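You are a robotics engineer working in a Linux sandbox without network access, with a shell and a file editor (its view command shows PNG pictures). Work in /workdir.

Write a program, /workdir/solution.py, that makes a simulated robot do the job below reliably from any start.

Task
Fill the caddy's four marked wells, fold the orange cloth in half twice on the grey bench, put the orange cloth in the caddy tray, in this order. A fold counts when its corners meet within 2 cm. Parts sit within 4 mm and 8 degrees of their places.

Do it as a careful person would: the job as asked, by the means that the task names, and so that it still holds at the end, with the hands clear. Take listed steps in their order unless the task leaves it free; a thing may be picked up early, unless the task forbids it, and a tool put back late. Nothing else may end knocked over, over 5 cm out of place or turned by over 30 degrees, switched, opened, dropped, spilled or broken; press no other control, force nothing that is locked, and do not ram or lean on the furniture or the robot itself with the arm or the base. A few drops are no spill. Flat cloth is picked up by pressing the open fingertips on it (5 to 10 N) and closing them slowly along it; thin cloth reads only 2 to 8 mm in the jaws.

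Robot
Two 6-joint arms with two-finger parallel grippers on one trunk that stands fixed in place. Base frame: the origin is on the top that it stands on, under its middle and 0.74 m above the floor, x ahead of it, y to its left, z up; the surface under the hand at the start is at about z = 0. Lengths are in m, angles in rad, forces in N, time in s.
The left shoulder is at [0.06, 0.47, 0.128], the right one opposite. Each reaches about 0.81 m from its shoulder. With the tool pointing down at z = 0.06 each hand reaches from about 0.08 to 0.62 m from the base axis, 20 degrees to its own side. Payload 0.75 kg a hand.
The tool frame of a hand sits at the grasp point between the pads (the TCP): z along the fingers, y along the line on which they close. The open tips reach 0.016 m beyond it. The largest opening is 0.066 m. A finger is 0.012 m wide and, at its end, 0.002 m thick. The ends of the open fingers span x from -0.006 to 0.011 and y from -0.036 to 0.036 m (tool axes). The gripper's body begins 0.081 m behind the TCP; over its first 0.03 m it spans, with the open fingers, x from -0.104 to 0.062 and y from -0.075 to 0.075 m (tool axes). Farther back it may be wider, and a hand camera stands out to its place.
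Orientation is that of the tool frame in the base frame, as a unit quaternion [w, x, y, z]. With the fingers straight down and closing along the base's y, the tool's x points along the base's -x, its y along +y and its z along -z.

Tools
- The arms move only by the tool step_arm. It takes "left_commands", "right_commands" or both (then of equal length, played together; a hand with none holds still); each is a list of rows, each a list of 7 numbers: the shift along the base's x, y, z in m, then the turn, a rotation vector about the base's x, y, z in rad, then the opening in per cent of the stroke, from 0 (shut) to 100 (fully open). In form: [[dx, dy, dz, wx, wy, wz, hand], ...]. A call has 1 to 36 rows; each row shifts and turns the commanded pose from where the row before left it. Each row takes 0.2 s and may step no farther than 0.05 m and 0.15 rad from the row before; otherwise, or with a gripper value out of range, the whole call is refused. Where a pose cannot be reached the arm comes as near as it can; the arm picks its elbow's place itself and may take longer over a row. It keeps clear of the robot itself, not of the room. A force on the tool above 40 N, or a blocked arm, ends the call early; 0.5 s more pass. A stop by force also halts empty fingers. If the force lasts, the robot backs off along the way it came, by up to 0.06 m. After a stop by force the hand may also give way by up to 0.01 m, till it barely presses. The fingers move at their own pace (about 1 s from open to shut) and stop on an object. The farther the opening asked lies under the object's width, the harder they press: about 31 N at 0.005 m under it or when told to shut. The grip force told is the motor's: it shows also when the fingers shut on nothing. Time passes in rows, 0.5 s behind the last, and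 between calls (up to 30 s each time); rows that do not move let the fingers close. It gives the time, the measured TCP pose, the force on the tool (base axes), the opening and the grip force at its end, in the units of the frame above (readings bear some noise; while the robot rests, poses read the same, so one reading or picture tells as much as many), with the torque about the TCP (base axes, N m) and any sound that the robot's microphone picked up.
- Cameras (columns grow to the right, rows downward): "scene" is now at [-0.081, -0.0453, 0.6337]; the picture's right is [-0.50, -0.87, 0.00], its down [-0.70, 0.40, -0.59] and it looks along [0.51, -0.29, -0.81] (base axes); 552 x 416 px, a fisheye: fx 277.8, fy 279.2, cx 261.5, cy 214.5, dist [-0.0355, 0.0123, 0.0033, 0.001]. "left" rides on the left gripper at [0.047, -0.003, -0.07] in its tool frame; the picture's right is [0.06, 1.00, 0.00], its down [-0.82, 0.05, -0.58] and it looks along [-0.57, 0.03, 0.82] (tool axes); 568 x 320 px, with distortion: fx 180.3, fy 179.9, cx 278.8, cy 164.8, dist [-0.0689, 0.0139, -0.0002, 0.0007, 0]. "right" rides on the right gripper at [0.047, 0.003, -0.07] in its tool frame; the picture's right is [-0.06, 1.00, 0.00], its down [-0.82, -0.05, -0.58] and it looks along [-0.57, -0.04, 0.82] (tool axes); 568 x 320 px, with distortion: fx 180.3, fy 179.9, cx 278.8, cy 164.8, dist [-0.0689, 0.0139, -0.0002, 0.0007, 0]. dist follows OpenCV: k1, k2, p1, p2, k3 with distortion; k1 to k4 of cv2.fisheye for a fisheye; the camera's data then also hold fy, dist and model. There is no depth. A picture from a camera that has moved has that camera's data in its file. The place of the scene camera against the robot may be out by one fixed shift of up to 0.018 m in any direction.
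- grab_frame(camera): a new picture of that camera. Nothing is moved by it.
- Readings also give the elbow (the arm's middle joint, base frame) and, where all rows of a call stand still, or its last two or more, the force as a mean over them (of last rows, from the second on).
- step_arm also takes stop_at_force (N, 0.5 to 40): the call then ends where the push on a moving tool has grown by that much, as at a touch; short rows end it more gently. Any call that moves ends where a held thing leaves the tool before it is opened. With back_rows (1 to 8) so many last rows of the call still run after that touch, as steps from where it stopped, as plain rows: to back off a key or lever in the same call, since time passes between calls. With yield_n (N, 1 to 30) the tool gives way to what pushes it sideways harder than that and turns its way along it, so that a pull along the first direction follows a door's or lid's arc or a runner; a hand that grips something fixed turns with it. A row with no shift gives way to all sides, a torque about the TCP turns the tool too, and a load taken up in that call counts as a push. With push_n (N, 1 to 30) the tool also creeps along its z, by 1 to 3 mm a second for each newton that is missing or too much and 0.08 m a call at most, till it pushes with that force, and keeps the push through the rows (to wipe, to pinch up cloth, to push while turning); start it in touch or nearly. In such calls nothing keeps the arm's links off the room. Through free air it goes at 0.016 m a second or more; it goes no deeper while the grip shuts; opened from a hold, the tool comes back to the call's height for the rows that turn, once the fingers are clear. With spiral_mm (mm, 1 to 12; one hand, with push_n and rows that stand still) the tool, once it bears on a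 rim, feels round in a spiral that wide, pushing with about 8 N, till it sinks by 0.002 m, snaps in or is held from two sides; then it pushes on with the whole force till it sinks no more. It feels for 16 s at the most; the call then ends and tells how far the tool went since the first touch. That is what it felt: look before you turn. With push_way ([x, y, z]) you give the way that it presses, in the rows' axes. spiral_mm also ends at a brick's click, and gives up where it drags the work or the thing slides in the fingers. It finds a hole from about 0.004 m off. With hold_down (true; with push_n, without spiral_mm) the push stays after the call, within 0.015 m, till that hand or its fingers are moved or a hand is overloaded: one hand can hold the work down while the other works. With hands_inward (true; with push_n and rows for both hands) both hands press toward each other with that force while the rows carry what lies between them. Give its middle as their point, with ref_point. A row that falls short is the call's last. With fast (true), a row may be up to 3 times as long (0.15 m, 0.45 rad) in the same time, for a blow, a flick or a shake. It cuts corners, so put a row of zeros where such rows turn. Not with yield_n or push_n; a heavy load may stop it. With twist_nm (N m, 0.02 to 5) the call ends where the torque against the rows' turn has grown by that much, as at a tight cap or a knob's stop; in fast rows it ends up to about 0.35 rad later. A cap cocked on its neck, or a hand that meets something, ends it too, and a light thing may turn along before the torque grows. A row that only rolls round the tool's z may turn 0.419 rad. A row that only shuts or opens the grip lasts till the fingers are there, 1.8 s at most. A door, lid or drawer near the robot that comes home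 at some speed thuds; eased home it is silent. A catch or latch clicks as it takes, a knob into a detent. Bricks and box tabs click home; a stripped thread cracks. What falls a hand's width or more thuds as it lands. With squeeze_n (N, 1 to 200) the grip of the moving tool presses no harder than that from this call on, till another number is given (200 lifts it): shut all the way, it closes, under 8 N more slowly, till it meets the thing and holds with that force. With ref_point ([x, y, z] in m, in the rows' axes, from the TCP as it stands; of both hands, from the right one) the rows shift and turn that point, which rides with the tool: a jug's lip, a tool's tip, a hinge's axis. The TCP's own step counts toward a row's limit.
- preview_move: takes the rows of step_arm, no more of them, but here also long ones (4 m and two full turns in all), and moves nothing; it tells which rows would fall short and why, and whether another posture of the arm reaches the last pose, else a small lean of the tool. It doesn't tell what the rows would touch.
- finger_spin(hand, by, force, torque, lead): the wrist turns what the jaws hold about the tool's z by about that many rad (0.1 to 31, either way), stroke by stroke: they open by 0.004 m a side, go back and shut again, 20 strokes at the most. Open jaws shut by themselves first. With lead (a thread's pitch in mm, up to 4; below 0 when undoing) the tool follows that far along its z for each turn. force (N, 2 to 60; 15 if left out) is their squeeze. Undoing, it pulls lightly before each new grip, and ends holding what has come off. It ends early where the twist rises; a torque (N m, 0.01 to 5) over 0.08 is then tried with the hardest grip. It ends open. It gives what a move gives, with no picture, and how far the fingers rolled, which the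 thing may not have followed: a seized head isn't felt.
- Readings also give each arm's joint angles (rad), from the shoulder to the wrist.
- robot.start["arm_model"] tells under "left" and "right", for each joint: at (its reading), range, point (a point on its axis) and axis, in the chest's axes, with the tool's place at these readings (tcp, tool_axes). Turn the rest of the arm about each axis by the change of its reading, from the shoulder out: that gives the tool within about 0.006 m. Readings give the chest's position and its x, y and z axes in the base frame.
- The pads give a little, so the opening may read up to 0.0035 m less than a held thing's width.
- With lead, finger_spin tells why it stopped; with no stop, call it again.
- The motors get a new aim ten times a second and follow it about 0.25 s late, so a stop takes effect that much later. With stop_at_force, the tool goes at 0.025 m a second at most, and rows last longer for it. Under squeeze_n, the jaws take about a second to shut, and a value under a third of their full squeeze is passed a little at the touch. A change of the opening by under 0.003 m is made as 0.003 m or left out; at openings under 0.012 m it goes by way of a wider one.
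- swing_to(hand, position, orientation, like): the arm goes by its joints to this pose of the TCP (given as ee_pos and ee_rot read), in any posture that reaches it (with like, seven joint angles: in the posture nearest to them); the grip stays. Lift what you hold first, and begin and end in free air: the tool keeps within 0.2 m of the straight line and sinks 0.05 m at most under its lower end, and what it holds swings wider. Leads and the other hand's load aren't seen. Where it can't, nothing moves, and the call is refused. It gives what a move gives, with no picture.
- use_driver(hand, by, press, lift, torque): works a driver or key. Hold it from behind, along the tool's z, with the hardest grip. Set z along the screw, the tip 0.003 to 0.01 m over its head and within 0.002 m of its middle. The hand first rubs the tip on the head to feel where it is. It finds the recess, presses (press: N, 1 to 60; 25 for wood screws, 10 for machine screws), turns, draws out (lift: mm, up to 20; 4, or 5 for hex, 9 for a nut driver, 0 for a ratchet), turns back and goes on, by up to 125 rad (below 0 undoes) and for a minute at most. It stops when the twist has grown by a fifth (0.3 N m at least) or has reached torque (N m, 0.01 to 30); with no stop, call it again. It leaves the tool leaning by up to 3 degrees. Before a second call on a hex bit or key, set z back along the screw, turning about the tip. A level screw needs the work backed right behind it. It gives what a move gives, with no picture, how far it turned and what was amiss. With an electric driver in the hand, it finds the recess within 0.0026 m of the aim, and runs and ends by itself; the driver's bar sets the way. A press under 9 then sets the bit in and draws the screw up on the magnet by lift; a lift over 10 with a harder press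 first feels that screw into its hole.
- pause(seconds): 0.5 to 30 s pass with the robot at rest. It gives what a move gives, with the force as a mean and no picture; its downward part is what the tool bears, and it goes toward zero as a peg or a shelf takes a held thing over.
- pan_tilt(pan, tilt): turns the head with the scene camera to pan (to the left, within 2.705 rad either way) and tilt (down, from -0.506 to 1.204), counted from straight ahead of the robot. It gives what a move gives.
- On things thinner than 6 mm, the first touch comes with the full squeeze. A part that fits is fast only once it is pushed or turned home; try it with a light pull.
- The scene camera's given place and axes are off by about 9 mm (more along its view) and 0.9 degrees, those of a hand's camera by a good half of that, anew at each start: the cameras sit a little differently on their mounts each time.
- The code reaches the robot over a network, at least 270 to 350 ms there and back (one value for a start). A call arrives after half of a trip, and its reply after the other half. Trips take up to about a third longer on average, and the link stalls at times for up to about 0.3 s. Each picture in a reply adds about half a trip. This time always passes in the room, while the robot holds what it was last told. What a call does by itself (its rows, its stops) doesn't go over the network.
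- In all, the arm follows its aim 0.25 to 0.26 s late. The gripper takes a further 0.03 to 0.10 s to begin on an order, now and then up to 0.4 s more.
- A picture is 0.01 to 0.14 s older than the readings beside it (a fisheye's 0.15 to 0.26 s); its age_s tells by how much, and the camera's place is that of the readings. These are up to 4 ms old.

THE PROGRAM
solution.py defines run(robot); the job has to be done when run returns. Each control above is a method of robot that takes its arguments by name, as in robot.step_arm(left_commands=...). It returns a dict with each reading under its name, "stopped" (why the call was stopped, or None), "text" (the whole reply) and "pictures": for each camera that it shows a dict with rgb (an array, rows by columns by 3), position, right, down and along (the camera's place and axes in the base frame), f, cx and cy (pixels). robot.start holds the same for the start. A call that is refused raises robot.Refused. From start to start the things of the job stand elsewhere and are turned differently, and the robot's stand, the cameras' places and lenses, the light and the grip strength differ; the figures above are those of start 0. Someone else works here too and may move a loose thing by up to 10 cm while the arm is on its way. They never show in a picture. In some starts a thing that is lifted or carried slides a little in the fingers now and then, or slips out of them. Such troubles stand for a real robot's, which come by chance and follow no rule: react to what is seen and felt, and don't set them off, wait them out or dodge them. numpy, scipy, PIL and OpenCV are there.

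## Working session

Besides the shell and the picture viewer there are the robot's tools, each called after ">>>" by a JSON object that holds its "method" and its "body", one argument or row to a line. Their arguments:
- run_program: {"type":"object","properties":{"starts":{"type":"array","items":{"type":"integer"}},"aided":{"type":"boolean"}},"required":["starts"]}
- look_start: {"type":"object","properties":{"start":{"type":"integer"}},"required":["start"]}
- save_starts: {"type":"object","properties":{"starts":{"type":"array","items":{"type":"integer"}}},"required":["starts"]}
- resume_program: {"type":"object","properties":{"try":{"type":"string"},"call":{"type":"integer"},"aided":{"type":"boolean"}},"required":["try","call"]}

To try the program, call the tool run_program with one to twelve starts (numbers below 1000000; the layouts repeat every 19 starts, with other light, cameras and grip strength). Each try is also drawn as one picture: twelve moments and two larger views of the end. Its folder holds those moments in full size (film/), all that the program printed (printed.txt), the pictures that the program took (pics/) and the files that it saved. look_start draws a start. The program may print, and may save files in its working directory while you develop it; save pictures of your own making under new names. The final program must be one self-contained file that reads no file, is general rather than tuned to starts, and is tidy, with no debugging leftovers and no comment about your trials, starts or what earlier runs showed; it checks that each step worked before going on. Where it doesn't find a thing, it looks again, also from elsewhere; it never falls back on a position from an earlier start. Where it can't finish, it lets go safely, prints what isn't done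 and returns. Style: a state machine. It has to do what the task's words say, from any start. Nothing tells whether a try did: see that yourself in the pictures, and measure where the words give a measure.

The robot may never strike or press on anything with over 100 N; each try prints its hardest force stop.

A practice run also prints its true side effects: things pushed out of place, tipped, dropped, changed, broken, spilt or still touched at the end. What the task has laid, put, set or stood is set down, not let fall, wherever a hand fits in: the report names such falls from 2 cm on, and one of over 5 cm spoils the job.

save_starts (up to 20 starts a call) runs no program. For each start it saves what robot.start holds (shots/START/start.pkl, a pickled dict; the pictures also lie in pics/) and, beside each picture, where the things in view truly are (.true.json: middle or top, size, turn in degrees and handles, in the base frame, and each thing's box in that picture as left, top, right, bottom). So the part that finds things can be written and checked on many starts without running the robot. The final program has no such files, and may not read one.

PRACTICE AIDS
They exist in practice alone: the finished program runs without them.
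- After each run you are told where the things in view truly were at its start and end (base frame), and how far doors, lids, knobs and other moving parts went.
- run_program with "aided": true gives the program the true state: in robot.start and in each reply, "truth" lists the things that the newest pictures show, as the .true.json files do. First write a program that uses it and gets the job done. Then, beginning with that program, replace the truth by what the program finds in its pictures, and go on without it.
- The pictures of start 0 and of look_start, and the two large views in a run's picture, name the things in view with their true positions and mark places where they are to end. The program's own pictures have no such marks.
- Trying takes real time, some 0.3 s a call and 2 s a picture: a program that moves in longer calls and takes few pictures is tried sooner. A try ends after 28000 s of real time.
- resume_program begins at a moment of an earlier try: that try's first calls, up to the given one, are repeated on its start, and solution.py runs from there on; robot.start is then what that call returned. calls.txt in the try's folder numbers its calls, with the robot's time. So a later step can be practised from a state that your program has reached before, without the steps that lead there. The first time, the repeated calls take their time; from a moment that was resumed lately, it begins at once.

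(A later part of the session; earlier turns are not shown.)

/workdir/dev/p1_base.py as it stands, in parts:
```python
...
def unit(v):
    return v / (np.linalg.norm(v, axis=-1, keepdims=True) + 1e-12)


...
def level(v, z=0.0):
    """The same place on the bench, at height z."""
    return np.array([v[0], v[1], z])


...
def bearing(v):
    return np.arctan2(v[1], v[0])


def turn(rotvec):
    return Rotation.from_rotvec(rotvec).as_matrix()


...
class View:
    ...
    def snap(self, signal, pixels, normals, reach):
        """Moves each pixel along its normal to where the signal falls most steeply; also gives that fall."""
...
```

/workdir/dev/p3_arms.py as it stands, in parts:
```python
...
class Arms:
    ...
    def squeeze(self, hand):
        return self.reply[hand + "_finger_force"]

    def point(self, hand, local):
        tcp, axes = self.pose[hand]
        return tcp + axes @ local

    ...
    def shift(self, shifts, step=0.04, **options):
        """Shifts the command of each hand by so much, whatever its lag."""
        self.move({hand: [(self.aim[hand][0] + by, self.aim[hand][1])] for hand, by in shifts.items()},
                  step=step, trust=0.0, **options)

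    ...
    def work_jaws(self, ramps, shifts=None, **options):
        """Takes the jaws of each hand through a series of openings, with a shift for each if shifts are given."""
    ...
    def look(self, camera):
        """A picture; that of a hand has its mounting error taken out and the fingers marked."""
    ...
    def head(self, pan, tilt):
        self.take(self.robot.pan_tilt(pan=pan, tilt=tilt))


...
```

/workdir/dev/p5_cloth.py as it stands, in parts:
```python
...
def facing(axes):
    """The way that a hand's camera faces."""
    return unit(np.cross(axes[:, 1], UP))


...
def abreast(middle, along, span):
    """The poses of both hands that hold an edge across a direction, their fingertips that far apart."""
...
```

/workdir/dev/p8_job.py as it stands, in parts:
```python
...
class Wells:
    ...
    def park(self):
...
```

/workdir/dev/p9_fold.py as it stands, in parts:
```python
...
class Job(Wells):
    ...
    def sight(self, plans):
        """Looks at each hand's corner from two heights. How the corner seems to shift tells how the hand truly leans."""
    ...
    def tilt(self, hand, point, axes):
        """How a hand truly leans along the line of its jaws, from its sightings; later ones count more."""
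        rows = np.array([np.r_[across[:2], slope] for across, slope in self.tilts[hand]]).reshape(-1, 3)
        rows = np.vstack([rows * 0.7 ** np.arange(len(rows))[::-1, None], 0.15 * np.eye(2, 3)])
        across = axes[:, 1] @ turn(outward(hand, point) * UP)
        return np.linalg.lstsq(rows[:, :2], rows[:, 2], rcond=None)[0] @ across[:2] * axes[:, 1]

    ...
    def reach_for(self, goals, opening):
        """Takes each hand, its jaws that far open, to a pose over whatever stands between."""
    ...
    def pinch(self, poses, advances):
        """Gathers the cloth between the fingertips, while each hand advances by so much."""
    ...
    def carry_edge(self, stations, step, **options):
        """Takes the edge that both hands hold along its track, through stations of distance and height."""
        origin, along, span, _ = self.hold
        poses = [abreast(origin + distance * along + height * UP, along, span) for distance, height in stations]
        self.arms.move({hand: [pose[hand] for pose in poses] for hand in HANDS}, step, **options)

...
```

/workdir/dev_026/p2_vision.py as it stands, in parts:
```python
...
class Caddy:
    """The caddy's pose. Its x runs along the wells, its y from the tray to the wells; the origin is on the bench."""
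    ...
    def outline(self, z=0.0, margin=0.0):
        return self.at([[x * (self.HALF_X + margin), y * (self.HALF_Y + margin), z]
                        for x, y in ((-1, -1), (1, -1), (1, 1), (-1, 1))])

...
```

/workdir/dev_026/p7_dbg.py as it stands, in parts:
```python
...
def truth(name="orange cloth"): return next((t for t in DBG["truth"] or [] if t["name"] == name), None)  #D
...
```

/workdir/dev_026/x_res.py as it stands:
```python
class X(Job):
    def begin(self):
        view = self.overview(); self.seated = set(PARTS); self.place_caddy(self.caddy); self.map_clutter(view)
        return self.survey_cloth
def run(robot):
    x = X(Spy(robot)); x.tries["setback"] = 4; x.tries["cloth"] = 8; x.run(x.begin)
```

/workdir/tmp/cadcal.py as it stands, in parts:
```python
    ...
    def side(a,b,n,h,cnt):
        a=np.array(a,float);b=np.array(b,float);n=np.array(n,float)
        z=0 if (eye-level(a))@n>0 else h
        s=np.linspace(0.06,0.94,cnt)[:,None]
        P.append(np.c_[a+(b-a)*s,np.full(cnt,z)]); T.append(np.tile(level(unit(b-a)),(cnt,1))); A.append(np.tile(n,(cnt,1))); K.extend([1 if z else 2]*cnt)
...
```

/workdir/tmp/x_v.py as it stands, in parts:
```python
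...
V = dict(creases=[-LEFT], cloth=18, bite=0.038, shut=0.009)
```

```bash
cd /workdir; cat dev/p5_cloth.py dev/p3_arms.py dev/p7_dbg.py
```

```text
# ---------------------------------------------------------------- the cloth

SIDE = 0.275                # length of the cloth's edges
INSET = 0.018               # an edge is pinched this far from its end
BITE = 0.035                # the length of cloth that a pinch gathers
JAWS = 0.06                 # the opening at which a pinch begins
VAGUE = 0.05                # a corner with a score this low is no more than a point on an edge

Corner = namedtuple("Corner", "score tip inward")
Edge = namedtuple("Edge", "flaw left right middle span out")      # its corners as one sees them from outside
Pinch = namedtuple("Pinch", "cost corner axes")


def fit_line(points):
    """The middle of the points, their direction from the first to the last, and how far they stray from it."""
    middle = points.mean(0)
    _, spread, axes = np.linalg.svd(points - middle, full_matrices=False)
    return middle, axes[0] * np.sign(axes[0] @ (points[-1] - points[0])), spread[1] / np.sqrt(len(points))


def crossing(a, along_a, b, along_b):
    return a + along_a * np.cross(b - a, along_b)[2] / (np.cross(along_a, along_b)[2] + 1e-12)


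class Outline:
    """The cloth's outline on the bench as one picture shows it, counter-clockwise in even steps."""

    STEP = 0.002

    def __init__(self, view, middle, half, cell):
        self.plan = plan = Plan(middle, half, cell, 0.002)
        orange = np.uint8(plan.lay(view, view.mask("orange", 1.2) & view.free) > 0.5)
        contours = cv2.findContours(orange, cv2.RETR_EXTERNAL, cv2.CHAIN_APPROX_NONE)[0]
        contour = max(contours, key=cv2.contourArea, default=np.zeros((1, 1, 2), np.int32))
        self.area = cv2.contourArea(contour) * cell ** 2
        if self.area < 3e-4:
            raise Setback("the cloth is not in sight")
        points = gaussian_filter1d(plan.place(contour[::-1, 0]), 1.0, axis=0, mode="wrap")
        length = np.r_[0, np.cumsum(np.linalg.norm(np.diff(points, axis=0), axis=1))]
        steps = np.arange(0, length[-1], self.STEP)
        self.points = np.c_[np.interp(steps, length, points[:, 0]), np.interp(steps, length, points[:, 1]), 0 * steps]
        clear = cv2.erode(np.uint8(view.free), np.ones((7, 7), np.uint8), borderValue=0)
        self.seen = view.holds(clear, view.project(self.points))
        self.seen &= np.abs(self.points - middle)[:, :2].max(1) < half - 3 * cell
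        self.middle = level(plan.place(np.argwhere(plan.fill(self.points))[:, ::-1].mean(0)))
        self.view = view  #D

    def arm(self, index, side, length):
        """The outline that leads off a point to one side, as far as it is seen."""
        indices = (index + side * np.arange(2, int(length / self.STEP))) % len(self.points)
        return self.points[indices[np.cumprod(self.seen[indices]) > 0]]

    def corners(self, length=0.045):
        """The outline's tips, in its order; the score is near 1 for a sharp right angle between straight edges."""
        ahead, behind = (unit(np.roll(self.points, shift, axis=0) - self.points) for shift in (-7, 7))
        bend = np.arctan2(np.cross(-behind, ahead)[:, 2], (-behind * ahead).sum(1))
        corners = []
        for index in np.flatnonzero((bend > 0.6) & (bend == maximum_filter1d(bend, 13, mode="wrap")) & self.seen):
            arms = [self.arm(index, side, length) for side in (1, -1)]
            if min(map(len, arms)) < 6:
                continue
            (a, along_a, stray_a), (b, along_b, stray_b) = map(fit_line, arms)
            tip, angle = crossing(a, along_a, b, along_b), np.arccos(np.clip(along_a @ along_b, -1, 1))
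            blunt = np.linalg.norm(tip - self.points[index])
            flaws = np.array([(angle - 1.53) / 0.3, stray_a / 0.002, stray_b / 0.002, blunt / 0.007])
            tip = tip if blunt < 0.006 else self.points[index]
            corners.append(Corner(1 / (1 + flaws @ flaws), tip, unit(along_a + along_b)))
        return corners

    def edge(self, left, right):
        """The outline from one corner to another; the flaw is near 0 for a straight edge between square corners."""
        start, end = (np.linalg.norm(self.points - corner.tip, axis=1).argmin() for corner in (left, right))
        points = np.roll(self.points, -start, axis=0)[:(end - start) % len(self.points) + 1]
        along = unit(right.tip - left.tip)
        out = np.cross(along, UP)
        bow = np.abs((points - left.tip) @ out).max()
        slants = np.arccos(np.clip([along @ left.inward, -along @ right.inward], -1, 1))
        flaw = (bow / 0.015) ** 2 + (((slants - 0.75) / 0.25) ** 2).sum() + 0.3 * (1 / left.score + 1 / right.score - 2)
        return Edge(flaw, left, right, (left.tip + right.tip) / 2, np.linalg.norm(right.tip - left.tip), out)

    def hems(self, limit=3.5):
        """The edges that seem to be a whole side of the cloth, best first. Ripples shorten an opened cloth's sides."""
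        edges = [self.edge(*pair) for pair in permutations(self.corners(), 2)]
        slack = 0.03 if self.area > 0.75 * SIDE ** 2 else 0.018
        edges = [edge._replace(flaw=edge.flaw + max((edge.span - SIDE) / 0.015, (SIDE - edge.span) / slack) ** 2)
                 for edge in edges]
        return sorted((edge for edge in edges if edge.flaw < limit), key=first)

    def stretches(self):
        """The straight parts of the outline that begin at a corner; long ones from good corners first."""
        edges = []
        for corner, side in product(self.corners(), (1, -1)):
            points = self.arm(np.linalg.norm(self.points - corner.tip, axis=1).argmin(), side, 0.25)
            while len(points) * self.STEP > 0.14 and fit_line(points)[2] > 0.004:
                points = points[:-3]
            if len(points) * self.STEP > 0.14:
                along = fit_line(points)[1]
                edge = self.edge(*(corner, Corner(VAGUE, points[-1], unit(side * np.cross(UP, along) - along)))[::side])
                edges.append(edge._replace(flaw=-corner.score - 3 * edge.span))
        return sorted(edges, key=first)

    def is_folded(self, times):
        """Whether the outline is that of the cloth folded in half once, or twice."""
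        spans = np.sort([side.span for side in self.sides()])
        sizes = SIDE / np.array([2, 2, times, times])
        return (len(spans) == 4 and np.abs(spans / sizes - 1).max() < 0.22
                and abs(self.area / (sizes[0] * sizes[3]) - 1) < 0.2)

    def sides(self):
        """The edges of the largest figure with four of the corners, or none."""
        figures = combinations(self.corners(), 4)
        best = max(figures, key=lambda c: np.cross(c[2].tip - c[0].tip, c[3].tip - c[1].tip)[2], default=())
        return [self.edge(*pair) for pair in zip(best, best[1:] + best[:1])]


def facing(axes):
    """The way that a hand's camera faces."""
    return unit(np.cross(axes[:, 1], UP))


def sweep_of(plan):
    """The way into the cloth along the line of the jaws."""
    jaws = unit(level(plan.axes[:, 1]))
    return jaws * np.sign(jaws @ plan.corner.inward)


def pinch_at(plan, bite=BITE):
    """The pose with one fingertip on the cloth beside the corner and the other on the bench beyond the edge.

    A leaning finger stands on one end of its tip."""
    toe = TIP + [np.clip(-0.025 * plan.axes[2, 0], -0.005, 0.005), 0, 0]
    return plan.corner.tip + INSET * facing(plan.axes) + (bite - JAWS / 2) * sweep_of(plan) - plan.axes @ toe, plan.axes


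def lean_for(span):
    """How far the hands lean apart so that their bodies keep clear of each other, with the fingertips that near."""
    return np.interp(span, (0.09, 0.15, 0.22), (0.62, 0.42, 0.12))


def room_cost(hand, tcp, axes, obstacles):
    """Lower for more room round the open hand and a more natural posture; infinite where it cannot be done."""
    if not (reachable(hand, tcp, axes, 0.58) and reachable(hand, tcp + 0.03 * UP, axes)):
        return np.inf
    near = np.vstack([obstacles[np.linalg.norm(obstacles[:, :2] - tcp[:2], axis=1) < 0.22], POLE])
    room = clearance(tcp + hand_points(STROKE) @ axes.T, near)
    return 0.3 * spin_of(hand, (tcp, axes)) ** 2 + max(0.0, 0.02 - room) ** 2 / 1e-4 if room > 0.003 else np.inf


def pinches(hand, corner, other, obstacles):
    """The ways to pinch an edge at one end, facing the other, with both fingertips on the bench."""
    plans = []
    for skew, lean in product((0.0, 0.25, -0.25), (0.0, 0.15, -0.15, 0.3, -0.3, 0.45, 0.6)):
        plan = Pinch(0.0, corner, tool_axes(bearing(other.tip - corner.tip) + skew, lean))
        cost = 16 * skew ** 2 + 3 * (lean - 0.1) ** 2 + room_cost(hand, *pinch_at(plan), obstacles)
        plans.append(plan._replace(cost=cost))
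    return plans


def pinch_pair(edge, obstacles):
    """Pinches for both hands at an edge's ends, or None."""
    pairs = [(left.cost + right.cost, left, right) for a, b in ((edge.left, edge.right), (edge.right, edge.left))
             if unit(a.tip - b.tip)[1] > -0.15
             for left, right in product(pinches("left", a, b, obstacles), pinches("right", b, a, obstacles))]
    for cost, *plans in sorted(pairs, key=first):
        if cost < 6 and apart(*map(pinch_at, plans)):
            return dict(zip(HANDS, plans))
    return None


def abreast(middle, along, span):
    """The poses of both hands that hold an edge across a direction, their fingertips that far apart."""
    poses = {}
    for hand, outside in zip(HANDS, (np.cross(UP, along), np.cross(along, UP))):
        axes = tool_axes(bearing(-outside), lean_for(span))
        poses[hand] = (middle + span / 2 * outside - axes @ TIP, axes)
    return poses


def flip_cost(end, along, obstacles):
    """The cost of taking one end of the strip over to its other end."""
    return sum(room_cost(hand, *pose, obstacles) for spot in (end + 0.005 * along, end + 0.235 * along + 0.02 * UP)
               for hand, pose in abreast(spot, along, 0.085).items())
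# ---------------------------------------------------------------- the robot

class Setback(Exception):
    """A step did not go as planned."""


class Arms:
    """Moves the soft arms to absolute poses, closing the loop on their readings, and takes pictures."""

    def __init__(self, robot):
        self.robot, self.reply = robot, robot.start
        self.pose, self.opening, self.mount, self.offsets = {}, {}, {}, {}
        self.take(robot.start)
        self.aim = dict(self.pose)
        for hand in HANDS:
            tcp, axes = self.pose[hand]
            view = View(robot.start["pictures"][hand])
            self.opening[hand] = STROKE if self.gap(hand) > 0.05 else 0.0
            self.mount[hand] = ((view.origin - tcp) @ axes, view.axes @ axes)
            self.offsets[hand] = [finger_offset(view, tcp, axes, self.gap(hand))]

    def take(self, reply):
        self.reply = reply
        for hand in HANDS:
            w, x, y, z = reply[hand + "_ee_rot"]
            self.pose[hand] = (np.array(reply[hand + "_ee_pos"], float), Rotation.from_quat([x, y, z, w]).as_matrix())

    def gap(self, hand):
        return self.reply[hand + "_finger_gap"]

    def squeeze(self, hand):
        return self.reply[hand + "_finger_force"]

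    def point(self, hand, local):
        tcp, axes = self.pose[hand]
        return tcp + axes @ local

    def play(self, rows, **options):
        """Plays rows of (shift, turn, opening in m); a stop that was not asked for is a setback."""
        for begin in range(0, len(next(iter(rows.values()))), 36):
            commands = {hand + "_commands": [[*map(float, row[:6]), float(np.clip(100 * row[6] / STROKE, 0, 100))]
                                             for row in rows[hand][begin:begin + 36]] for hand in rows}
            self.take(self.robot.step_arm(**commands, **options))
            if self.reply["stopped"]:
                log("STOP", self.reply["stopped"])  #D
                self.aim.update({hand: self.pose[hand] for hand in rows})
                if "spiral_mm" in options:
                    return
                raise Setback(self.reply["stopped"])

    def move(self, paths, step=0.04, trust=0.5, rest=0, **options):
        """Runs each hand through its list of poses. The share trust of the present lag is taken to last."""
        rows = {hand: [] for hand in paths}
        for hand in paths:
            (aim, axes), (tcp, read) = self.aim[hand], self.pose[hand]
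            self.aim[hand] = (aim + trust * (tcp - aim), turn(trust * turn_between(axes, read)) @ axes)
        for goals in zip(*paths.values()):
            goals = [within_reach(hand, *goal) for hand, goal in zip(paths, goals)]
            legs = {hand: np.r_[goal - self.aim[hand][0], turn_between(self.aim[hand][1], axes)]
                    for hand, (goal, axes) in zip(paths, goals)}
            count = 1 + int(max(max(np.linalg.norm(leg[:3]) / step, np.linalg.norm(leg[3:]) / 0.14)
                                for leg in legs.values()))
            for hand, goal in zip(paths, goals):
                rows[hand] += [np.r_[legs[hand] / count, self.opening[hand]]] * count
                self.aim[hand] = goal
        for hand in paths:
            rows[hand] += [np.r_[np.zeros(6), self.opening[hand]]] * rest
        self.play(rows, **options)
        for hand in paths: log("   move", hand, self.aim[hand][0], "lag", (1000 * (self.pose[hand][0] - self.aim[hand][0])).round(1), np.degrees(turn_between(self.aim[hand][1], self.pose[hand][1])).round(1), "F", self.reply[hand + "_wrist_force"], self.gap(hand), self.squeeze(hand))  #D
        if any(np.linalg.norm(self.aim[hand][0] - self.pose[hand][0]) > 0.05 for hand in paths):
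            log(self.reply["text"])  #D
            self.aim.update({hand: self.pose[hand] for hand in paths})
            raise Setback("the arm fell short of its aim")

    def shift(self, shifts, step=0.04, **options):
        """Shifts the command of each hand by so much, whatever its lag."""
        self.move({hand: [(self.aim[hand][0] + by, self.aim[hand][1])] for hand, by in shifts.items()},
                  step=step, trust=0.0, **options)

    def jacobian(self, hand):
        """The shift and turn of the tool (rows) for a turn of each joint (columns)."""
        (tcp, axes), elbow = self.pose[hand], np.array(self.reply[hand + "_elbow"])
        wrist = tcp - WRIST_TO_TCP * axes[:, 2]
        fore, across = unit(wrist - elbow), way(outward(hand, wrist) + np.pi / 2)
        joints = ((UP, SHOULDER[hand]), (across, SHOULDER[hand]), (across, elbow),
                  (fore, wrist), (unit(np.cross(fore, axes[:, 2])), wrist), (axes[:, 2], wrist))
        return np.array([np.r_[np.cross(axis, tcp - point), axis] for axis, point in joints]).T

    def run_up(self, hand, by):
        """Poses to the command shifted by so much, with each joint arriving the way it turns when the tool sinks."""
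        jacobian, (aim, axes) = self.jacobian(hand), self.aim[hand]
        sides = np.sign(np.linalg.lstsq(jacobian, np.r_[-UP, 0, 0, 0], rcond=None)[0] + [0.2, 9, 0, 0.1, 0, 0.1])
        back = -jacobian @ (sides * SLACK)
        return [(aim + by + back[:3], turn(back[3:]) @ axes)] * 2 + [(aim + by, axes)]

    def settle(self, goals, local, tolerance, tries=3, run_up=False):
        """Nudges the hands until the point local (tool axes) of each reads at its goal.

        A run-up takes the play out of the joints, so that the hand can go on straight down from there."""
        for attempt in range(tries):
            misses = {hand: goal - self.point(hand, local) for hand, goal in goals.items()}
            log("   settle", [(1000 * m).round(1) for m in misses.values()])  #D
            if all(np.linalg.norm(miss / tolerance) < 1 for miss in misses.values()) and (attempt or not run_up):
                return
            misses = {hand: miss * min(1, 0.02 / np.linalg.norm(miss)) for hand, miss in misses.items()}
            if run_up:
                self.move({hand: self.run_up(hand, miss) for hand, miss in misses.items()}, 0.014, 0.0)
            else:
                self.shift(misses, 0.008)

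    def grip(self, openings, rows=1):
        """Changes the openings over so many rows."""
        self.work_jaws({hand: np.linspace(self.opening[hand], goal, rows + 1)[1:] for hand, goal in openings.items()})

    def work_jaws(self, ramps, shifts=None, **options):
        """Takes the jaws of each hand through a series of openings, with a shift for each if shifts are given."""
        rows = {hand: np.c_[np.zeros((len(ramp) + 1, 6)), [*ramp, ramp[-1]]] for hand, ramp in ramps.items()}
        for hand in shifts or ():
            rows[hand][:-1, :3] = shifts[hand]
            self.aim[hand] = (self.aim[hand][0] + np.sum(shifts[hand], 0), self.aim[hand][1])
        self.opening.update({hand: ramp[-1] for hand, ramp in ramps.items()})
        self.play(rows, **options)
        for hand in ramps: log("   grip", hand, self.gap(hand), self.squeeze(hand), self.pose[hand][0], self.reply[hand + "_wrist_force"])  #D

    def touch(self, hands, force):
        """Lets the hands sink until they press down with that force."""
        for _ in range(12):
            before = {hand: self.pose[hand][0][2] for hand in hands}
            self.press({hand: [self.opening[hand]] * 3 for hand in hands}, force)
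            if all(before[hand] - self.pose[hand][0][2] < 0.003 for hand in hands):
                return
        raise Setback("the hand found nothing to rest on")

    def press(self, ramps, force, **options):
        """Works the jaws while the hands keep pressing down."""
        try:
            self.work_jaws(ramps, push_n=force, push_way=[0, 0, -1], **options)
        finally:
            for hand in ramps:
                self.aim[hand] = (self.pose[hand][0] - (0 if self.reply["stopped"] else 0.008) * UP, self.aim[hand][1])

    def look(self, camera):
        """A picture; that of a hand has its mounting error taken out and the fingers marked."""
        view = View(self.robot.grab_frame(camera=camera)["pictures"][camera])
        if camera in HANDS:
            place, facing = self.mount[camera]
            axes = Rotation.from_matrix(view.axes.T @ facing).as_matrix()
            tcp, offsets = view.origin - axes @ place, self.offsets[camera]
            self.pose[camera] = (tcp, axes)
            if len(offsets) < 3 and self.gap(camera) > STROKE - 0.001:
                offsets.append(finger_offset(view, tcp, axes, self.gap(camera)))
                log("offsets", offsets)  #D
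            view.origin = view.origin - axes @ max(offsets, key=lambda offset: offset[1])[0]
            view.free = ~finger_cover(view, tcp, axes, self.gap(camera))
        return view

    def head(self, pan, tilt):
        self.take(self.robot.pan_tilt(pan=pan, tilt=tilt))


# ---------------------------------------------------------------- room for the hands

def hand_points(gap):
    """Points on the outside of a gripper with its camera (tool axes)."""
    sections = [(0.016, -0.002, 0.008, 0.002), (0.002, -0.008, 0.013, 0.007), (-0.012, -0.012, 0.016, 0.011),
                (-0.026, -0.016, 0.019, 0.016), (-0.04, -0.02, 0.023, 0.021), (-0.053, -0.024, 0.03, 0.034),
                (-0.07, -0.024, 0.03, 0.04)]
    fingers = [[x, side * (gap / 2 + y), z] for z, back, front, thick in sections
               for x in (back, front) for y in (0, thick) for side in (-1, 1)]
    body = [[x, y, -0.085] for x in np.linspace(-0.104, 0.062, 8) for y in np.linspace(-0.075, 0.075, 7)
            if x > -0.05 or abs(y) < 0.03]
    camera = [[x, y, z] for x, z in ((0.035, -0.06), (0.05, -0.062), (0.066, -0.08)) for y in (-0.022, 0, 0.022)]
    return np.array(fingers + body + camera)


def clearance(points, obstacles):
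    """Least distance of points from the bench's back wall and from obstacles, rows of (x, y, radius, top)."""
    beside = np.linalg.norm(points[:, None, :2] - obstacles[:, :2], axis=2) - obstacles[:, 2]
    above = points[:, 2:] - obstacles[:, 3]
    apart = np.where((beside > 0) & (above > 0), np.hypot(beside, above), np.maximum(beside, above))
    return min(apart.min(), WALL_X - points[:, 0].max())


def apart(left, right, margin=0.025):
    """Whether the two grippers keep clear of each other in these poses."""
    a, b = (tcp + hand_points(STROKE) @ axes.T for tcp, axes in (left, right))
    return np.linalg.norm(a[:, None] - b, axis=2).min() > margin


def spin_of(hand, pose):
    """How far the hand is turned from having its camera on the shoulder's side."""
    return wrap(bearing(np.cross(pose[1][:, 1], UP)) - outward(hand, pose[0]))


def route(hand, start, goal, points, obstacles, margin=0.025):
    """Poses up, across and down that keep points (tool axes) clear of the obstacles and the wrist within its roll."""
    stops, spins = [start, goal], (spin_of(hand, start), spin_of(hand, goal))
    if abs(spins[0] - spins[1]) > 1.5:
        middle = (start[0] + goal[0]) / 2
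        stops.insert(1, (middle, tool_axes(outward(hand, middle) + np.mean(spins), 0.2, outward(hand, middle))))
    sweep = np.vstack([a[0] + t * (b[0] - a[0]) + points @ (turn(t * turn_between(a[1], b[1])) @ a[1]).T
                       for a, b in zip(stops, stops[1:]) for t in np.linspace(0, 1, 14)])
    lift = max(0.0, margin - sweep[:, 2].min())
    for obstacle in obstacles[obstacles[:, 3] < TALL]:
        near = np.linalg.norm(sweep[:, :2] - obstacle[:2], axis=1) < obstacle[2] + margin
        lift = max(lift, obstacle[3] + margin - sweep[near, 2].min(initial=1.0))
    return [(point + lift * UP, axes) for point, axes in stops] + [goal]

import time, pickle  #D
np.set_printoptions(precision=4, suppress=True, linewidth=220)  #D
DBG = dict(n=0, file=None, truth=None, count=0)  #D
def log(*a):  #D
    DBG["file"] = DBG["file"] or open("log.txt", "w")  #D
    print(f"#{DBG['n']}", *a, file=DBG["file"], flush=True)  #D
def draw(view, pixels, save=False, colour=(0, 255, 255), k=2):  #D
    if not hasattr(view, "im"): view.im = cv2.resize(np.uint8(np.clip(view.rgb * 170, 0, 255))[..., ::-1].copy(), None, fx=k, fy=k, interpolation=cv2.INTER_CUBIC)  #D
    for p in np.clip(pixels, -999, 999): cv2.circle(view.im, (int((p[0] + .5) * k), int((p[1] + .5) * k)), 1, colour, -1)  #D
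    cv2.imwrite(f"d{DBG['n']:04d}.jpg", view.im)  #D
def keep(name, image): cv2.imwrite(f"{name}{DBG['n']:04d}.jpg", image)  #D
class Spy:  #D
    def __init__(s, robot): s.r, s.start, s.Refused, s.f = robot, robot.start, robot.Refused, open("data.pkl", "wb"); DBG["truth"] = robot.start.get("truth"); s.fix()  #D
    def fix(s):  #D
        if "left" not in (s.start.get("pictures") or {}) or "right" not in s.start["pictures"] or "left_ee_pos" not in s.start:  #D
            s.start = dict(s.pause(seconds=0.5)); s.start["pictures"] = {h: s.grab_frame(camera=h)["pictures"][h] for h in HANDS}  #D
    def __getattr__(s, name):  #D
        def call(**k):  #D
            r = getattr(s.r, name)(**k); DBG["n"] += 1  #D
            if r.get("truth"): DBG["truth"] = r["truth"]  #D
            q = {a: v for a, v in r.items() if a != "pictures"}; q["pictures"] = {c: {a: v for a, v in p.items() if a != "rgb"} for c, p in (r.get("pictures") or {}).items()}  #D
            pickle.dump(dict(n=DBG["n"], name=name, k=k, r=q), s.f); s.f.flush()  #D
            return r  #D
        return call  #D
def truth(name="orange cloth"): return next((t for t in DBG["truth"] or [] if t["name"] == name), None)  #D
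def show(outline, corners=(), marks=(), name="c"):  #D
    plan = outline.plan; k = 420 / plan.size; im = cv2.resize(np.uint8(np.clip(plan.lay(outline.view, outline.view.rgb) * 170, 0, 255))[..., ::-1].transpose(1, 0, 2)[::-1, ::-1].copy(), None, fx=k, fy=k, interpolation=cv2.INTER_CUBIC)  #D
    px = lambda p: tuple(int(v) for v in (plan.size - 0.5 - plan.cells(p)[::-1]) * k)  #D
    for i, c in enumerate(corners):  #D
        cv2.line(im, px(c.tip), px(c.tip - 0.015 * c.inward), (255, 0, 0), 1); cv2.putText(im, f"{c.score:.2f}"[1:], px(c.tip - 0.02 * c.inward), 0, 0.4, (255, 0, 0), 1)  #D
    for m in marks: cv2.circle(im, px(m), 4, (0, 0, 255), 1)  #D
    t = truth()  #D
    if t:  #D
        for i, c in enumerate(t["own_corners"]): cv2.putText(im, str(i), tuple(np.add(px(np.array(c)), (-4, 4))), 0, 0.4, (0, 110, 0), 1)  #D
        log("TRUTH", t["lies_open"], np.array(t["own_corners"]).ravel())  #D
    keep(name, im)  #D
def snap(view, name): keep(name, cv2.cvtColor(np.uint8(np.clip(view.rgb * 170, 0, 255)), cv2.COLOR_RGB2BGR))  #D
def T(tag):  #D
    t = truth()  #D
    if t:  #D
        c = np.array(t["own_corners"]); d = np.linalg.norm(c[:, None] - c, axis=2) * 1000  #D
        log("T", tag, t["lies_open"], t["top_z"], " ".join(str(np.round(1000 * p).astype(int)) for p in c), "meet", sorted(int(d[i, j]) for i in range(4) for j in range(i) if d[i, j] < 70))  #D
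def near_truth(p):  #D
    t = truth()  #D
    if t:  #D
        c = np.array(t["own_corners"]) - p; i = np.linalg.norm(c, axis=1).argmin(); return int(i), np.round(1000 * c[i]).astype(int)  #D
```

```bash
cd /workdir; cat dev/x_two.py dev/x_res.py tmp/rel.sh tmp/r.sh; cat dev/build.sh
```

```text
class X(Job):
    def begin(self):
        self.park(); self.arms.head(0.0, 1.0); self.arms.look("scene")
        c, t = np.array(truth("teal caddy")["centre"]), np.array(truth("caddy tray")["top"])
        self.caddy = Caddy(level(c), turn((bearing(c - t) - np.pi / 2) * UP)); self.seated = set(PARTS)
        self.creases = V.get("creases", []); self.tries["cloth"] = V.get("cloth", 7); self.tries["setback"] = 8
        return self.survey_cloth

    def judge_strip(self):
        arms = self.arms
        end = min(self.outline.sides(), key=lambda side: side.out[0])
        poses = abreast(end.middle, AHEAD, 0.085)
        self.plans = {hand: Pinch(0.0, corner, poses[hand][1]) for hand, corner in zip(HANDS, (end.left, end.right))}
        plans = self.sight(self.plans)
        T("before")
        bite, force = V["bite"], V.get("force", 7)
        poses = {hand: pinch_at(plan, bite) for hand, plan in plans.items()}
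        poses = {hand: (p - V.get("out", 0.004) * facing(a), a) for hand, (p, a) in poses.items()}
        goals = {hand: tcp + 0.007 * UP for hand, (tcp, _) in poses.items()}
        arms.opening.update({hand: JAWS for hand in poses})
        arms.move({hand: [(goals[hand], axes)] for hand, (_, axes) in poses.items()}, 0.01, 1.0)
        arms.settle(goals, np.zeros(3), np.array([0.003, 0.003, 0.006]))
        arms.touch(poses, force)
        for hand in poses: log("touch", hand, (1000 * (arms.pose[hand][0] - poses[hand][0]) @ poses[hand][1]).round(1))
        T("touched")
        shut = V["shut"]
        ramp = np.linspace(JAWS, shut, 9)[1:]
        adv = {hand: (JAWS - shut) / 2 * sweep_of(plan) - V.get("pull", 0.008) * facing(plan.axes) for hand, plan in plans.items()}
        arms.press({hand: ramp for hand in poses}, force, shifts={hand: np.tile(a / 8, (8, 1)) for hand, a in adv.items()})
        for hand in poses: log("closed", hand, (1000 * (arms.pose[hand][0] - poses[hand][0]) @ poses[hand][1]).round(1), arms.gap(hand), arms.squeeze(hand))
        T("pinched")
        for h in HANDS: snap(arms.look(h), "w")
        left, right = (level(arms.point(hand, TIP)) for hand in HANDS)
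        arms.shift({hand: 0.035 * UP + 0.02 * sweep_of(plan) for hand, plan in plans.items()}, 0.015)
        T("peeled"); log("PINCH", round(1000 * np.linalg.norm(left - right)), [(arms.gap(h), arms.squeeze(h)) for h in HANDS])
        c = np.array(truth()["own_corners"]); s = unit(np.cross(plans["left"].corner.tip - plans["right"].corner.tip, UP))
        self.hold = Hold((left + right) / 2, s, np.linalg.norm(left - right), 1)
        way_ = SIDE - bite - V.get("unroll", 0.045)
        self.carry_edge(FLIP * [way_, 1], 0.02); T("short"); snap(arms.look("left"), "w")
        self.carry_edge([(way_, V.get("low", 0.021))], 0.01, trust=1.0); T("down"); log("  tips", [arms.point(h, TIP) for h in HANDS])
        arms.grip({hand: V.get("gap", 0.016) for hand in HANDS}); T("opened")
        arms.shift({hand: V.get("wipe", 0.045) * s - V.get("sink", 0.004) * UP for hand in HANDS}, 0.01); T("wiped")
        arms.shift({hand: 0.06 * UP for hand in HANDS}, 0.03); T("FOLD2")
        for h in HANDS: snap(arms.look(h), "w")
        return None
def run(robot):
    x = X(Spy(robot)); x.run(x.begin)
class X(Job):
    def begin(self):
        self.park(); self.arms.head(0.0, 1.0); self.arms.look("scene")
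        c, t = np.array(truth("teal caddy")["centre"]), np.array(truth("caddy tray")["top"])
        self.caddy = Caddy(level(c), turn((bearing(c - t) - np.pi / 2) * UP)); self.seated = set(PARTS)
        self.creases = V.get("creases", []); self.tries["cloth"] = V.get("cloth", 7); self.tries["setback"] = 4
        return self.survey_cloth
def run(robot):
    x = X(Spy(robot)); x.run(x.begin)
#!/bin/bash
cd /workdir; (cat dev/${2:-x_rel.py}; echo "V = $1") > tmp/x_v.py; dev/build.sh tmp/x_v.py; date
#!/bin/bash
cd /workdir; date; d=$(ls -d runs/* | tail -1); echo $d; grep -E " T |touch|closed|PINCH|HOLD|SETB|LOWER|tips|targets" $d/log.txt | sed 's/np.float64//g; s/array//g' | grep -v "T survey" | cut -c1-150; tmp/m.sh "$(basename $d)" ${1:-w} 3 1 >/dev/null
#!/bin/bash
# build.sh [final]
cd /workdir
if [ "$1" = final ]; then for f in dev/p[1-9]_*.py; do case $f in *dbg*) continue;; esac; grep -v '  #D$' $f; [ $f != dev/p8_job.py ] && echo; done > solution.py
else for f in dev/p[1-9]_*.py $1; do cat $f; echo; done > solution.py; fi
python -c "import solution" && wc -l solution.py
```

```bash
cd /workdir; cat dev/x_mid.py; ls runs | tail -30; for d in runs/04[0-5]*; do echo $d; grep " T " $d/log.txt | grep -v survey | cut -c1-170 | tail -8; done
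```

```text
class X(Job):
    def begin(self):
        self.park(); self.arms.head(0.0, 1.0); self.arms.look("scene")
        c, t = np.array(truth("teal caddy")["centre"]), np.array(truth("caddy tray")["top"])
        self.caddy = Caddy(level(c), turn((bearing(c - t) - np.pi / 2) * UP)); self.seated = set(PARTS)
        self.creases = V.get("creases", []); self.tries["cloth"] = V.get("cloth", 7); self.tries["setback"] = 8
        return self.survey_cloth

    def see_side(self, hand, middle, out):
        outline = Outline(self.arms.look(hand), middle, 0.12, 0.001)
        along = np.cross(UP, out)
        normals = np.cross(unit(np.roll(outline.points, -3, 0) - np.roll(outline.points, 3, 0)), UP)
        near = outline.points[outline.seen & (normals @ out > 0.8) & (np.abs((outline.points - middle) @ along) < 0.045)]
        show(outline, [], [middle], "h")
        near = near[np.argsort(near @ along)]
        point, direction, stray = fit_line(near)
        log("SIDE", point, np.degrees(bearing(np.cross(direction, UP))), stray, len(near))
        return point + direction * ((middle - point) @ direction), np.cross(direction, UP)

    def judge_strip(self):
        arms, hand = self.arms, "left"
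        a, b = sorted(self.outline.sides(), key=lambda s: s.span)[:2]
        axis, middle = unit(a.middle - b.middle), (a.middle + b.middle) / 2
        yaw = min((bearing(axis) + f for f in (np.pi / 2, -np.pi / 2)), key=lambda y: abs(wrap(y - outward(hand, middle))))
        axes = tool_axes(yaw)
        self.reach_for({hand: (a.middle + 0.06 * UP - axes @ TIP, axes)}, STROKE)
        ends = []
        for end, sign in ((a, 1), (b, -1)):
            arms.move({hand: [(end.middle + 0.06 * UP - axes @ TIP, axes), (end.middle + 0.035 * UP - axes @ TIP, axes)]}, 0.03, 1.0)
            ends.append(self.see_side(hand, end.middle, sign * axis)[0])
        middle = (ends[0] + ends[1]) / 2
        arms.move({hand: [(middle + 0.07 * UP - axes @ TIP, axes)]}, 0.03, 1.0)
        across = np.cross(UP, axis)
        (p, m), (q, n) = (self.see_side(hand, middle + s * 0.065 * across, s * across) for s in (1, -1))
        across = unit(m - n); axis = np.cross(across, UP)
        middle = middle + across * (((p + q) / 2 - middle) @ across)
        axes = tool_axes(min((bearing(across), bearing(-across)), key=lambda y: abs(wrap(y - yaw))))
        axes = turn(np.cross(self.tilt(hand, middle, axes), UP)) @ axes
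        log("MIDDLE", middle, "true", np.mean(truth()["own_corners"], 0), np.linalg.norm(ends[0] - ends[1]))
        T("before")
        global JAWS, CLOSING
        keep_ = JAWS, CLOSING
        JAWS = V.get("jaws", 0.04); CLOSING = np.linspace(JAWS, 0, 9)[1:]
        self.pinch({hand: (middle - axes @ TIP, axes)}, {})
        JAWS, CLOSING = keep_
        T("pinched"); snap(arms.look(hand), "w")
        arms.shift({hand: 0.05 * UP}, 0.015); T("up")
        self.check_hold([hand])
        s = axis * np.sign(axis @ V.get("dir", AHEAD))
        def go(stations, step=0.02, **k):
            arms.move({hand: [(middle + d * s + h * UP - axes @ TIP, axes) for d, h in stations]}, step, **k)
        go([(0, 0.17), (-0.07, 0.17)], rest=6); T("hang"); snap(arms.look("scene"), "v")
        go([(-0.06, 0.14), (-0.04, 0.12), (0.02, 0.085)], 0.012); T("half"); snap(arms.look("scene"), "v")
        go([(0.07, 0.04), (0.1, 0.015)], 0.012); T("down")
        arms.grip({hand: 0.03}, 3); T("opened")
        arms.shift({hand: 0.07 * UP}, 0.02); T("FOLD2"); snap(arms.look(hand), "w")
        arms.shift({hand: -0.1 * s + 0.02 * UP}, 0.03); snap(arms.look(hand), "w")
        self.creases.append(s)
        return None
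def run(robot):
    x = X(Spy(robot)); x.run(x.begin)
031_start3
031_start4
031_start7
031_start8
031_start9
032_start7
033_start7
034_start7
035_start7
036_start7
037_start7
038_start7
039_start0
039_start1
039_start12
039_start14
039_start15
039_start17
039_start2
039_start3
039_start4
039_start5
039_start6
039_start8
040_start7
041_start7
042_start7
043_start7
044_start7
045_start7
runs/040_start7
#15 T before 0.49 0.018 [252 206   3] [251 205   1] [526 214   6] [520 213  11] meet [2, 7]
#20 T pinched 0.42 0.036 [261 177   3] [258 177   1] [518 201   5] [506 196   9] meet [3, 13]
#22 T up 0.41 0.061 [259 178   3] [257 178   1] [514 192   5] [502 188   8] meet [2, 13]
#23 T hang 0.12 0.195 [293 180  43] [300 159  25] [339 163  30] [353 162  46] meet [21, 28, 39, 50, 57, 62]
#25 T half 0.19 0.119 [316 190   1] [322 157   1] [345 172   1] [370 176   6] meet [25, 27, 33, 34, 51, 56]
#27 T down 0.27 0.054 [358 187   1] [362 152   1] [361 158   1] [383 167   2] meet [6, 23, 25, 29, 32, 35]
#28 T opened 0.28 0.052 [353 187   1] [360 152   1] [359 158   1] [382 167   1] meet [6, 24, 26, 29, 35, 35]
#29 T FOLD2 0.28 0.049 [354 187   1] [360 152   1] [359 158   1] [382 167   1] meet [6, 24, 26, 29, 34, 35]
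runs/041_start7
#58 T stroked end 0.27 0.018 [489 184   4] [472 178  11] [463 187   1] [461 191   2] meet [4, 16, 19, 19, 26, 28]
#59 T after end 0.27 0.021 [487 188   4] [468 182  15] [462 190   1] [460 193   2] meet [3, 17, 18, 22, 25, 27]
#66 T touch spine 0.27 0.019 [483 191   4] [465 184  15] [455 193   1] [455 196   3] meet [3, 19, 19, 22, 28, 28]
#67 T stroked spine 0.27 0.018 [538 161   5] [519 158  15] [511 169   1] [512 172   3] meet [3, 19, 19, 21, 28, 28]
#68 T after spine 0.28 0.019 [539 161   5] [520 158  15] [512 169   1] [513 172   3] meet [3, 19, 19, 21, 28, 28]
#74 T touch end 0.28 0.019 [538 161   4] [519 158  15] [511 170   1] [513 172   3] meet [3, 19, 20, 22, 27, 28]
#75 T stroked end 0.27 0.018 [561 145   4] [543 144  15] [535 158   1] [537 160   3] meet [3, 20, 21, 21, 28, 29]
#76 T after end 0.28 0.019 [561 150   5] [542 149  15] [534 162   1] [536 164   3] meet [3, 20, 20, 21, 28, 29]
runs/042_start7
#33 T trail 0.07 0.268 [247 167 255] [247 158 244] [238 145   2] [251 143   1] meet [13, 14]
#34 T trail 0.15 0.232 [337 164 226] [336 155 214] [254 147   1] [272 149   2] meet [15, 18]
#35 T trail 0.32 0.14 [436 165 136] [435 156 124] [262 147   6] [275 152   4] meet [14, 15]
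#36 T trail 0.35 0.129 [469 164 123] [469 155 111] [281 150   5] [293 155   3] meet [13, 15]
#39 T short 0.28 0.069 [362 164  66] [362 156  54] [279 148   6] [291 153   3] meet [13, 14]
#44 T down 0.24 0.039 [299 139  34] [301 130  22] [278 149   6] [290 155   3] meet [13, 15, 33, 33, 36, 36]
#45 T wiped 0.25 0.026 [275 137  20] [284 131   5] [278 149   1] [290 156   1] meet [13, 18, 19, 22, 26, 30]
#48 T FOLD2 0.25 0.026 [276 137  20] [284 131   5] [278 149   1] [290 156   1] meet [13, 18, 19, 22, 26, 30]
runs/043_start7
#13 T before 0.49 0.018 [252 206   3] [251 205   1] [526 214   6] [520 213  11] meet [2, 7]
#19 T peeled 0.39 0.046 [312 214  33] [314 207  27] [520 219   5] [514 218  10] meet [7, 9]
#20 T hang 0.08 0.311 [193 211 298] [195 204 291] [189 216  40] [194 221  56] meet [10, 17]
#21 T short 0.28 0.074 [360 210  62] [362 203  55] [284 182   3] [304 195   3] meet [10, 23]
#25 T down 0.26 0.042 [341 197  30] [344 189  23] [283 182   4] [303 196   3] meet [11, 24, 46, 46, 64, 65]
#26 T wiped 0.27 0.028 [308 196  16] [310 190   7] [283 182   1] [303 197   1] meet [11, 11, 15, 25, 28, 32]
#29 T FOLD2 0.27 0.027 [308 196  16] [310 190   7] [283 182   1] [303 197   1] meet [11, 11, 15, 25, 28, 32]
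runs/044_start7
#13 T pinched 0.47 0.02 [249 186   7] [251 188   1] [524 214   6] [518 213  10] meet [6, 7]
#15 T peeled 0.44 0.038 [264 178  20] [263 179   4] [524 214   6] [518 213  10] meet [7, 16]
#17 T mid 0.3 0.118 [350 186 102] [357 138  57] [524 214   6] [518 213  10] meet [7, 66]
#19 T short 0.25 0.057 [434 195  47] [436 128  11] [524 214   6] [518 213  10] meet [7]
#21 T down 0.25 0.036 [454 198  30] [439 131  18] [524 214   5] [519 214  11] meet [7, 69, 69]
#22 T opened 0.25 0.043 [490 207  39] [438 129  12] [524 214   5] [519 214  11] meet [7, 40, 48]
#23 T wiped 0.26 0.041 [541 196  19] [443 123   9] [524 214   3] [519 214  11] meet [9, 29, 29]
#24 T FOLD2 0.26 0.042 [540 196  20] [443 123   9] [524 214   3] [519 214  11] meet [9, 29, 29]
runs/045_start7
#17 T touched 0.49 0.018 [250 204   2] [251 205   1] [526 214   6] [520 213  11] meet [1, 7]
#18 T pinched 0.45 0.02 [276 210  11] [278 198   1] [518 214   5] [512 213  10] meet [7, 15]
#21 T peeled 0.45 0.038 [297 205  37] [260 176   1] [518 215   5] [513 214  10] meet [7, 59]
#22 T short 0.27 0.059 [454 202  50] [390 113  17] [516 216   5] [511 215  10] meet [7]
#24 T down 0.27 0.033 [468 200  32] [393 114  17] [517 216   5] [511 215  10] meet [7, 50, 58]
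#25 T opened 0.27 0.038 [476 197  38] [393 114  17] [517 216   5] [511 215  10] meet [7, 48, 55]
#26 T wiped 0.27 0.022 [513 195  17] [399 115  16] [517 216   4] [511 216  11] meet [9, 21, 25]
#27 T FOLD2 0.27 0.023 [505 203  21] [399 115  16] [517 216   4] [511 216  11] meet [9, 17, 24]
```

```bash
cd /workdir; cat > dev/x_mid2.py <<'EOF'
class X(Job):
    def begin(self):
        self.park(); self.arms.head(0.0, 1.0); self.arms.look("scene")
        c, t = np.array(truth("teal caddy")["centre"]), np.array(truth("caddy tray")["top"])
        self.caddy = Caddy(level(c), turn((bearing(c - t) - np.pi / 2) * UP)); self.seated = set(PARTS)
        self.creases = V.get("creases", []); self.tries["cloth"] = V.get("cloth", 7); self.tries["setback"] = 9
        return self.survey_cloth

    def judge_strip(self):
        global JAWS, CLOSING
        arms = self.arms
        sides = self.outline.sides()
        near, far = min(sides, key=lambda side: side.out[0]), max(sides, key=lambda side: side.out[0])
        along = unit(far.middle - near.middle)
        poses = abreast(near.middle, along, 0.085)
        a = self.sight({hand: Pinch(0.0, corner, poses[hand][1]) for hand, corner in zip(HANDS, (near.left, near.right))})
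        b = self.sight({hand: Pinch(0.0, corner, poses[hand][1]) for hand, corner in zip(HANDS, (far.right, far.left))})
        along = unit(sum(b[h].corner.tip - a[h].corner.tip for h in HANDS))
        T("before")
        mids = {h: (a[h].corner.tip + b[h].corner.tip) / 2 + V.get("bias", 0.0) * along for h in HANDS}
        log("MIDS", mids, np.mean(truth()["own_corners"], 0), "skew", 1000 * (mids["left"] - mids["right"]) @ along)
        poses = abreast(near.middle, along, 0.085)
        for h in HANDS:
            axes = turn(np.cross(self.tilt(h, mids[h], poses[h][1]), UP)) @ poses[h][1]
            poses[h] = (mids[h] + V.get("inset", 0.014) * facing(axes) - axes @ (TIP + [-0.005 * np.sign(axes[2, 0]), 0, 0]), axes)
        self.reach_for({h: (p + 0.04 * UP, ax) for h, (p, ax) in poses.items()}, STROKE)
        for h in HANDS: snap(arms.look(h), "w")
        JAWS = V.get("jaws", 0.04); CLOSING = np.linspace(JAWS, 0, 9)[1:]
        self.pinch(poses, {h: -V.get("pull", 0.004) * facing(poses[h][1]) for h in HANDS})
        T("pinched")
        for h in HANDS: snap(arms.look(h), "w")
        left, right = (level(arms.point(hand, TIP)) for hand in HANDS)
        log("PINCH", left, right, round(1000 * np.linalg.norm(left - right)), [(arms.gap(h), arms.squeeze(h)) for h in HANDS])
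        arms.shift({hand: 0.04 * UP for hand in HANDS}, 0.015); T("up")
        s = V.get("dir", 1)
        self.hold = Hold((left + right) / 2, along, np.linalg.norm(left - right) + V.get("taut", 0.0), 1)
        go = lambda st, step=0.02, **k: self.carry_edge([(s * d, h) for d, h in st], step, **k)
        go([(0, 0.16), (-0.06, 0.16)], rest=6); T("hang"); snap(arms.look("scene"), "v")
        log("HOLD", [(arms.gap(h), arms.squeeze(h)) for h in HANDS])
        go(V.get("p1", [(-0.06, 0.135), (-0.04, 0.115), (0.02, 0.08)]), 0.012); T("half"); snap(arms.look("scene"), "v")
        go(V.get("p2", [(0.07, 0.04), (0.1, 0.018)]), 0.012); T("down")
        arms.work_jaws({h: np.linspace(0.01, 0.05, 5) for h in HANDS}, {h: np.tile(V.get("adv", 0.003) * s * along, (5, 1)) for h in HANDS}); T("opened")
        arms.shift({h: 0.07 * UP for h in HANDS}, 0.02); T("FOLD2")
        for h in HANDS: snap(arms.look(h), "w")
        self.park(); snap(arms.look("scene"), "v"); T("END")
        return None
def run(robot):
    x = X(Spy(robot)); x.run(x.begin)
EOF
tmp/rel.sh "dict(creases=[-LEFT], cloth=18)" x_mid2.py
```

```text
2016 solution.py
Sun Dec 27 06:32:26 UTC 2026
```

>>> {"method": "resume_program", "body": {
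  "try": "031_start7",
  "call": 251,
  "aided": true
}}

```text
start 7: the program ran to its end; ended at 546 s after 42 calls; force stops 0; side effects: none; picture: runs/046_start7/film.png
truly, at the start (base frame, m): teal caddy middle [0.529, -0.148, 0.014], turned 85.0 degrees; small spray bottle middle [0.457, 0.096, 0.05], turned 63.0 degrees; lens brush middle [0.273, -0.11, 0.048], turned 42.0 degrees; swab tube middle [0.235, -0.026, 0.04], turned -132.0 degrees; air duster can middle [0.123, -0.139, 0.05], turned 26.0 degrees; orange cloth middle [0.307, 0.12, 0.019], its own corners [[0.244, 0.206, 0.03], [0.286, 0.12, 0.001], [0.255, 0.084, 0.006], [0.375, 0.183, 0.001]], 26% lying open; grey bench top [0.341, -0.025, 0.0], turned -90.0 degrees; caddy tray top [0.557, -0.151, 0.004], turned 85.0 degrees; white panel meter middle [0.326, -0.36, 0.021], turned -90.0 degrees; black panel meter middle [0.246, -0.36, 0.021], turned -90.0 degrees; grey panel meter middle [0.406, -0.36, 0.021], turned -90.0 degrees; yellow patch lead middle [0.326, 0.434, 0.003]; purple patch lead middle [0.238, 0.434, 0.003]; black pointer knob middle [0.298, -0.438, 0.01], turned -90.0 degrees; red mushroom head middle [0.364, -0.438, 0.013], turned -90.0 degrees; blue pointer knob middle [0.237, -0.438, 0.01], turned -90.0 degrees
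truly, at the end (base frame, m): teal caddy middle [0.528, -0.149, 0.014], turned 84.0 degrees; small spray bottle middle [0.423, -0.214, 0.054], turned 43.0 degrees; lens brush middle [0.428, -0.163, 0.052], turned 48.0 degrees; swab tube middle [0.433, -0.117, 0.044], turned -123.0 degrees; air duster can middle [0.437, -0.067, 0.054], turned 7.0 degrees; orange cloth middle [0.442, 0.136, 0.006], its own corners [[0.368, 0.211, 0.001], [0.359, 0.168, 0.002], [0.361, 0.17, 0.001], [0.386, 0.198, 0.003]], 29% lying open; grey bench top [0.341, -0.025, 0.0], turned -90.0 degrees; caddy tray top [0.556, -0.151, 0.004], turned 84.0 degrees; blue pointer knob middle [0.237, -0.438, 0.01], turned -90.0 degrees; purple network plug middle [0.217, 0.569, 0.007], turned 0.0 degrees; black pointer knob middle [0.298, -0.438, 0.01], turned -90.0 degrees; purple network plug middle [0.259, 0.569, 0.007], turned 0.0 degrees; purple patch lead middle [0.238, 0.434, 0.003]; black panel meter middle [0.246, -0.36, 0.021], turned -90.0 degrees; yellow network plug middle [0.305, 0.569, 0.007], turned 0.0 degrees; red mushroom head middle [0.364, -0.438, 0.013], turned -90.0 degrees
```

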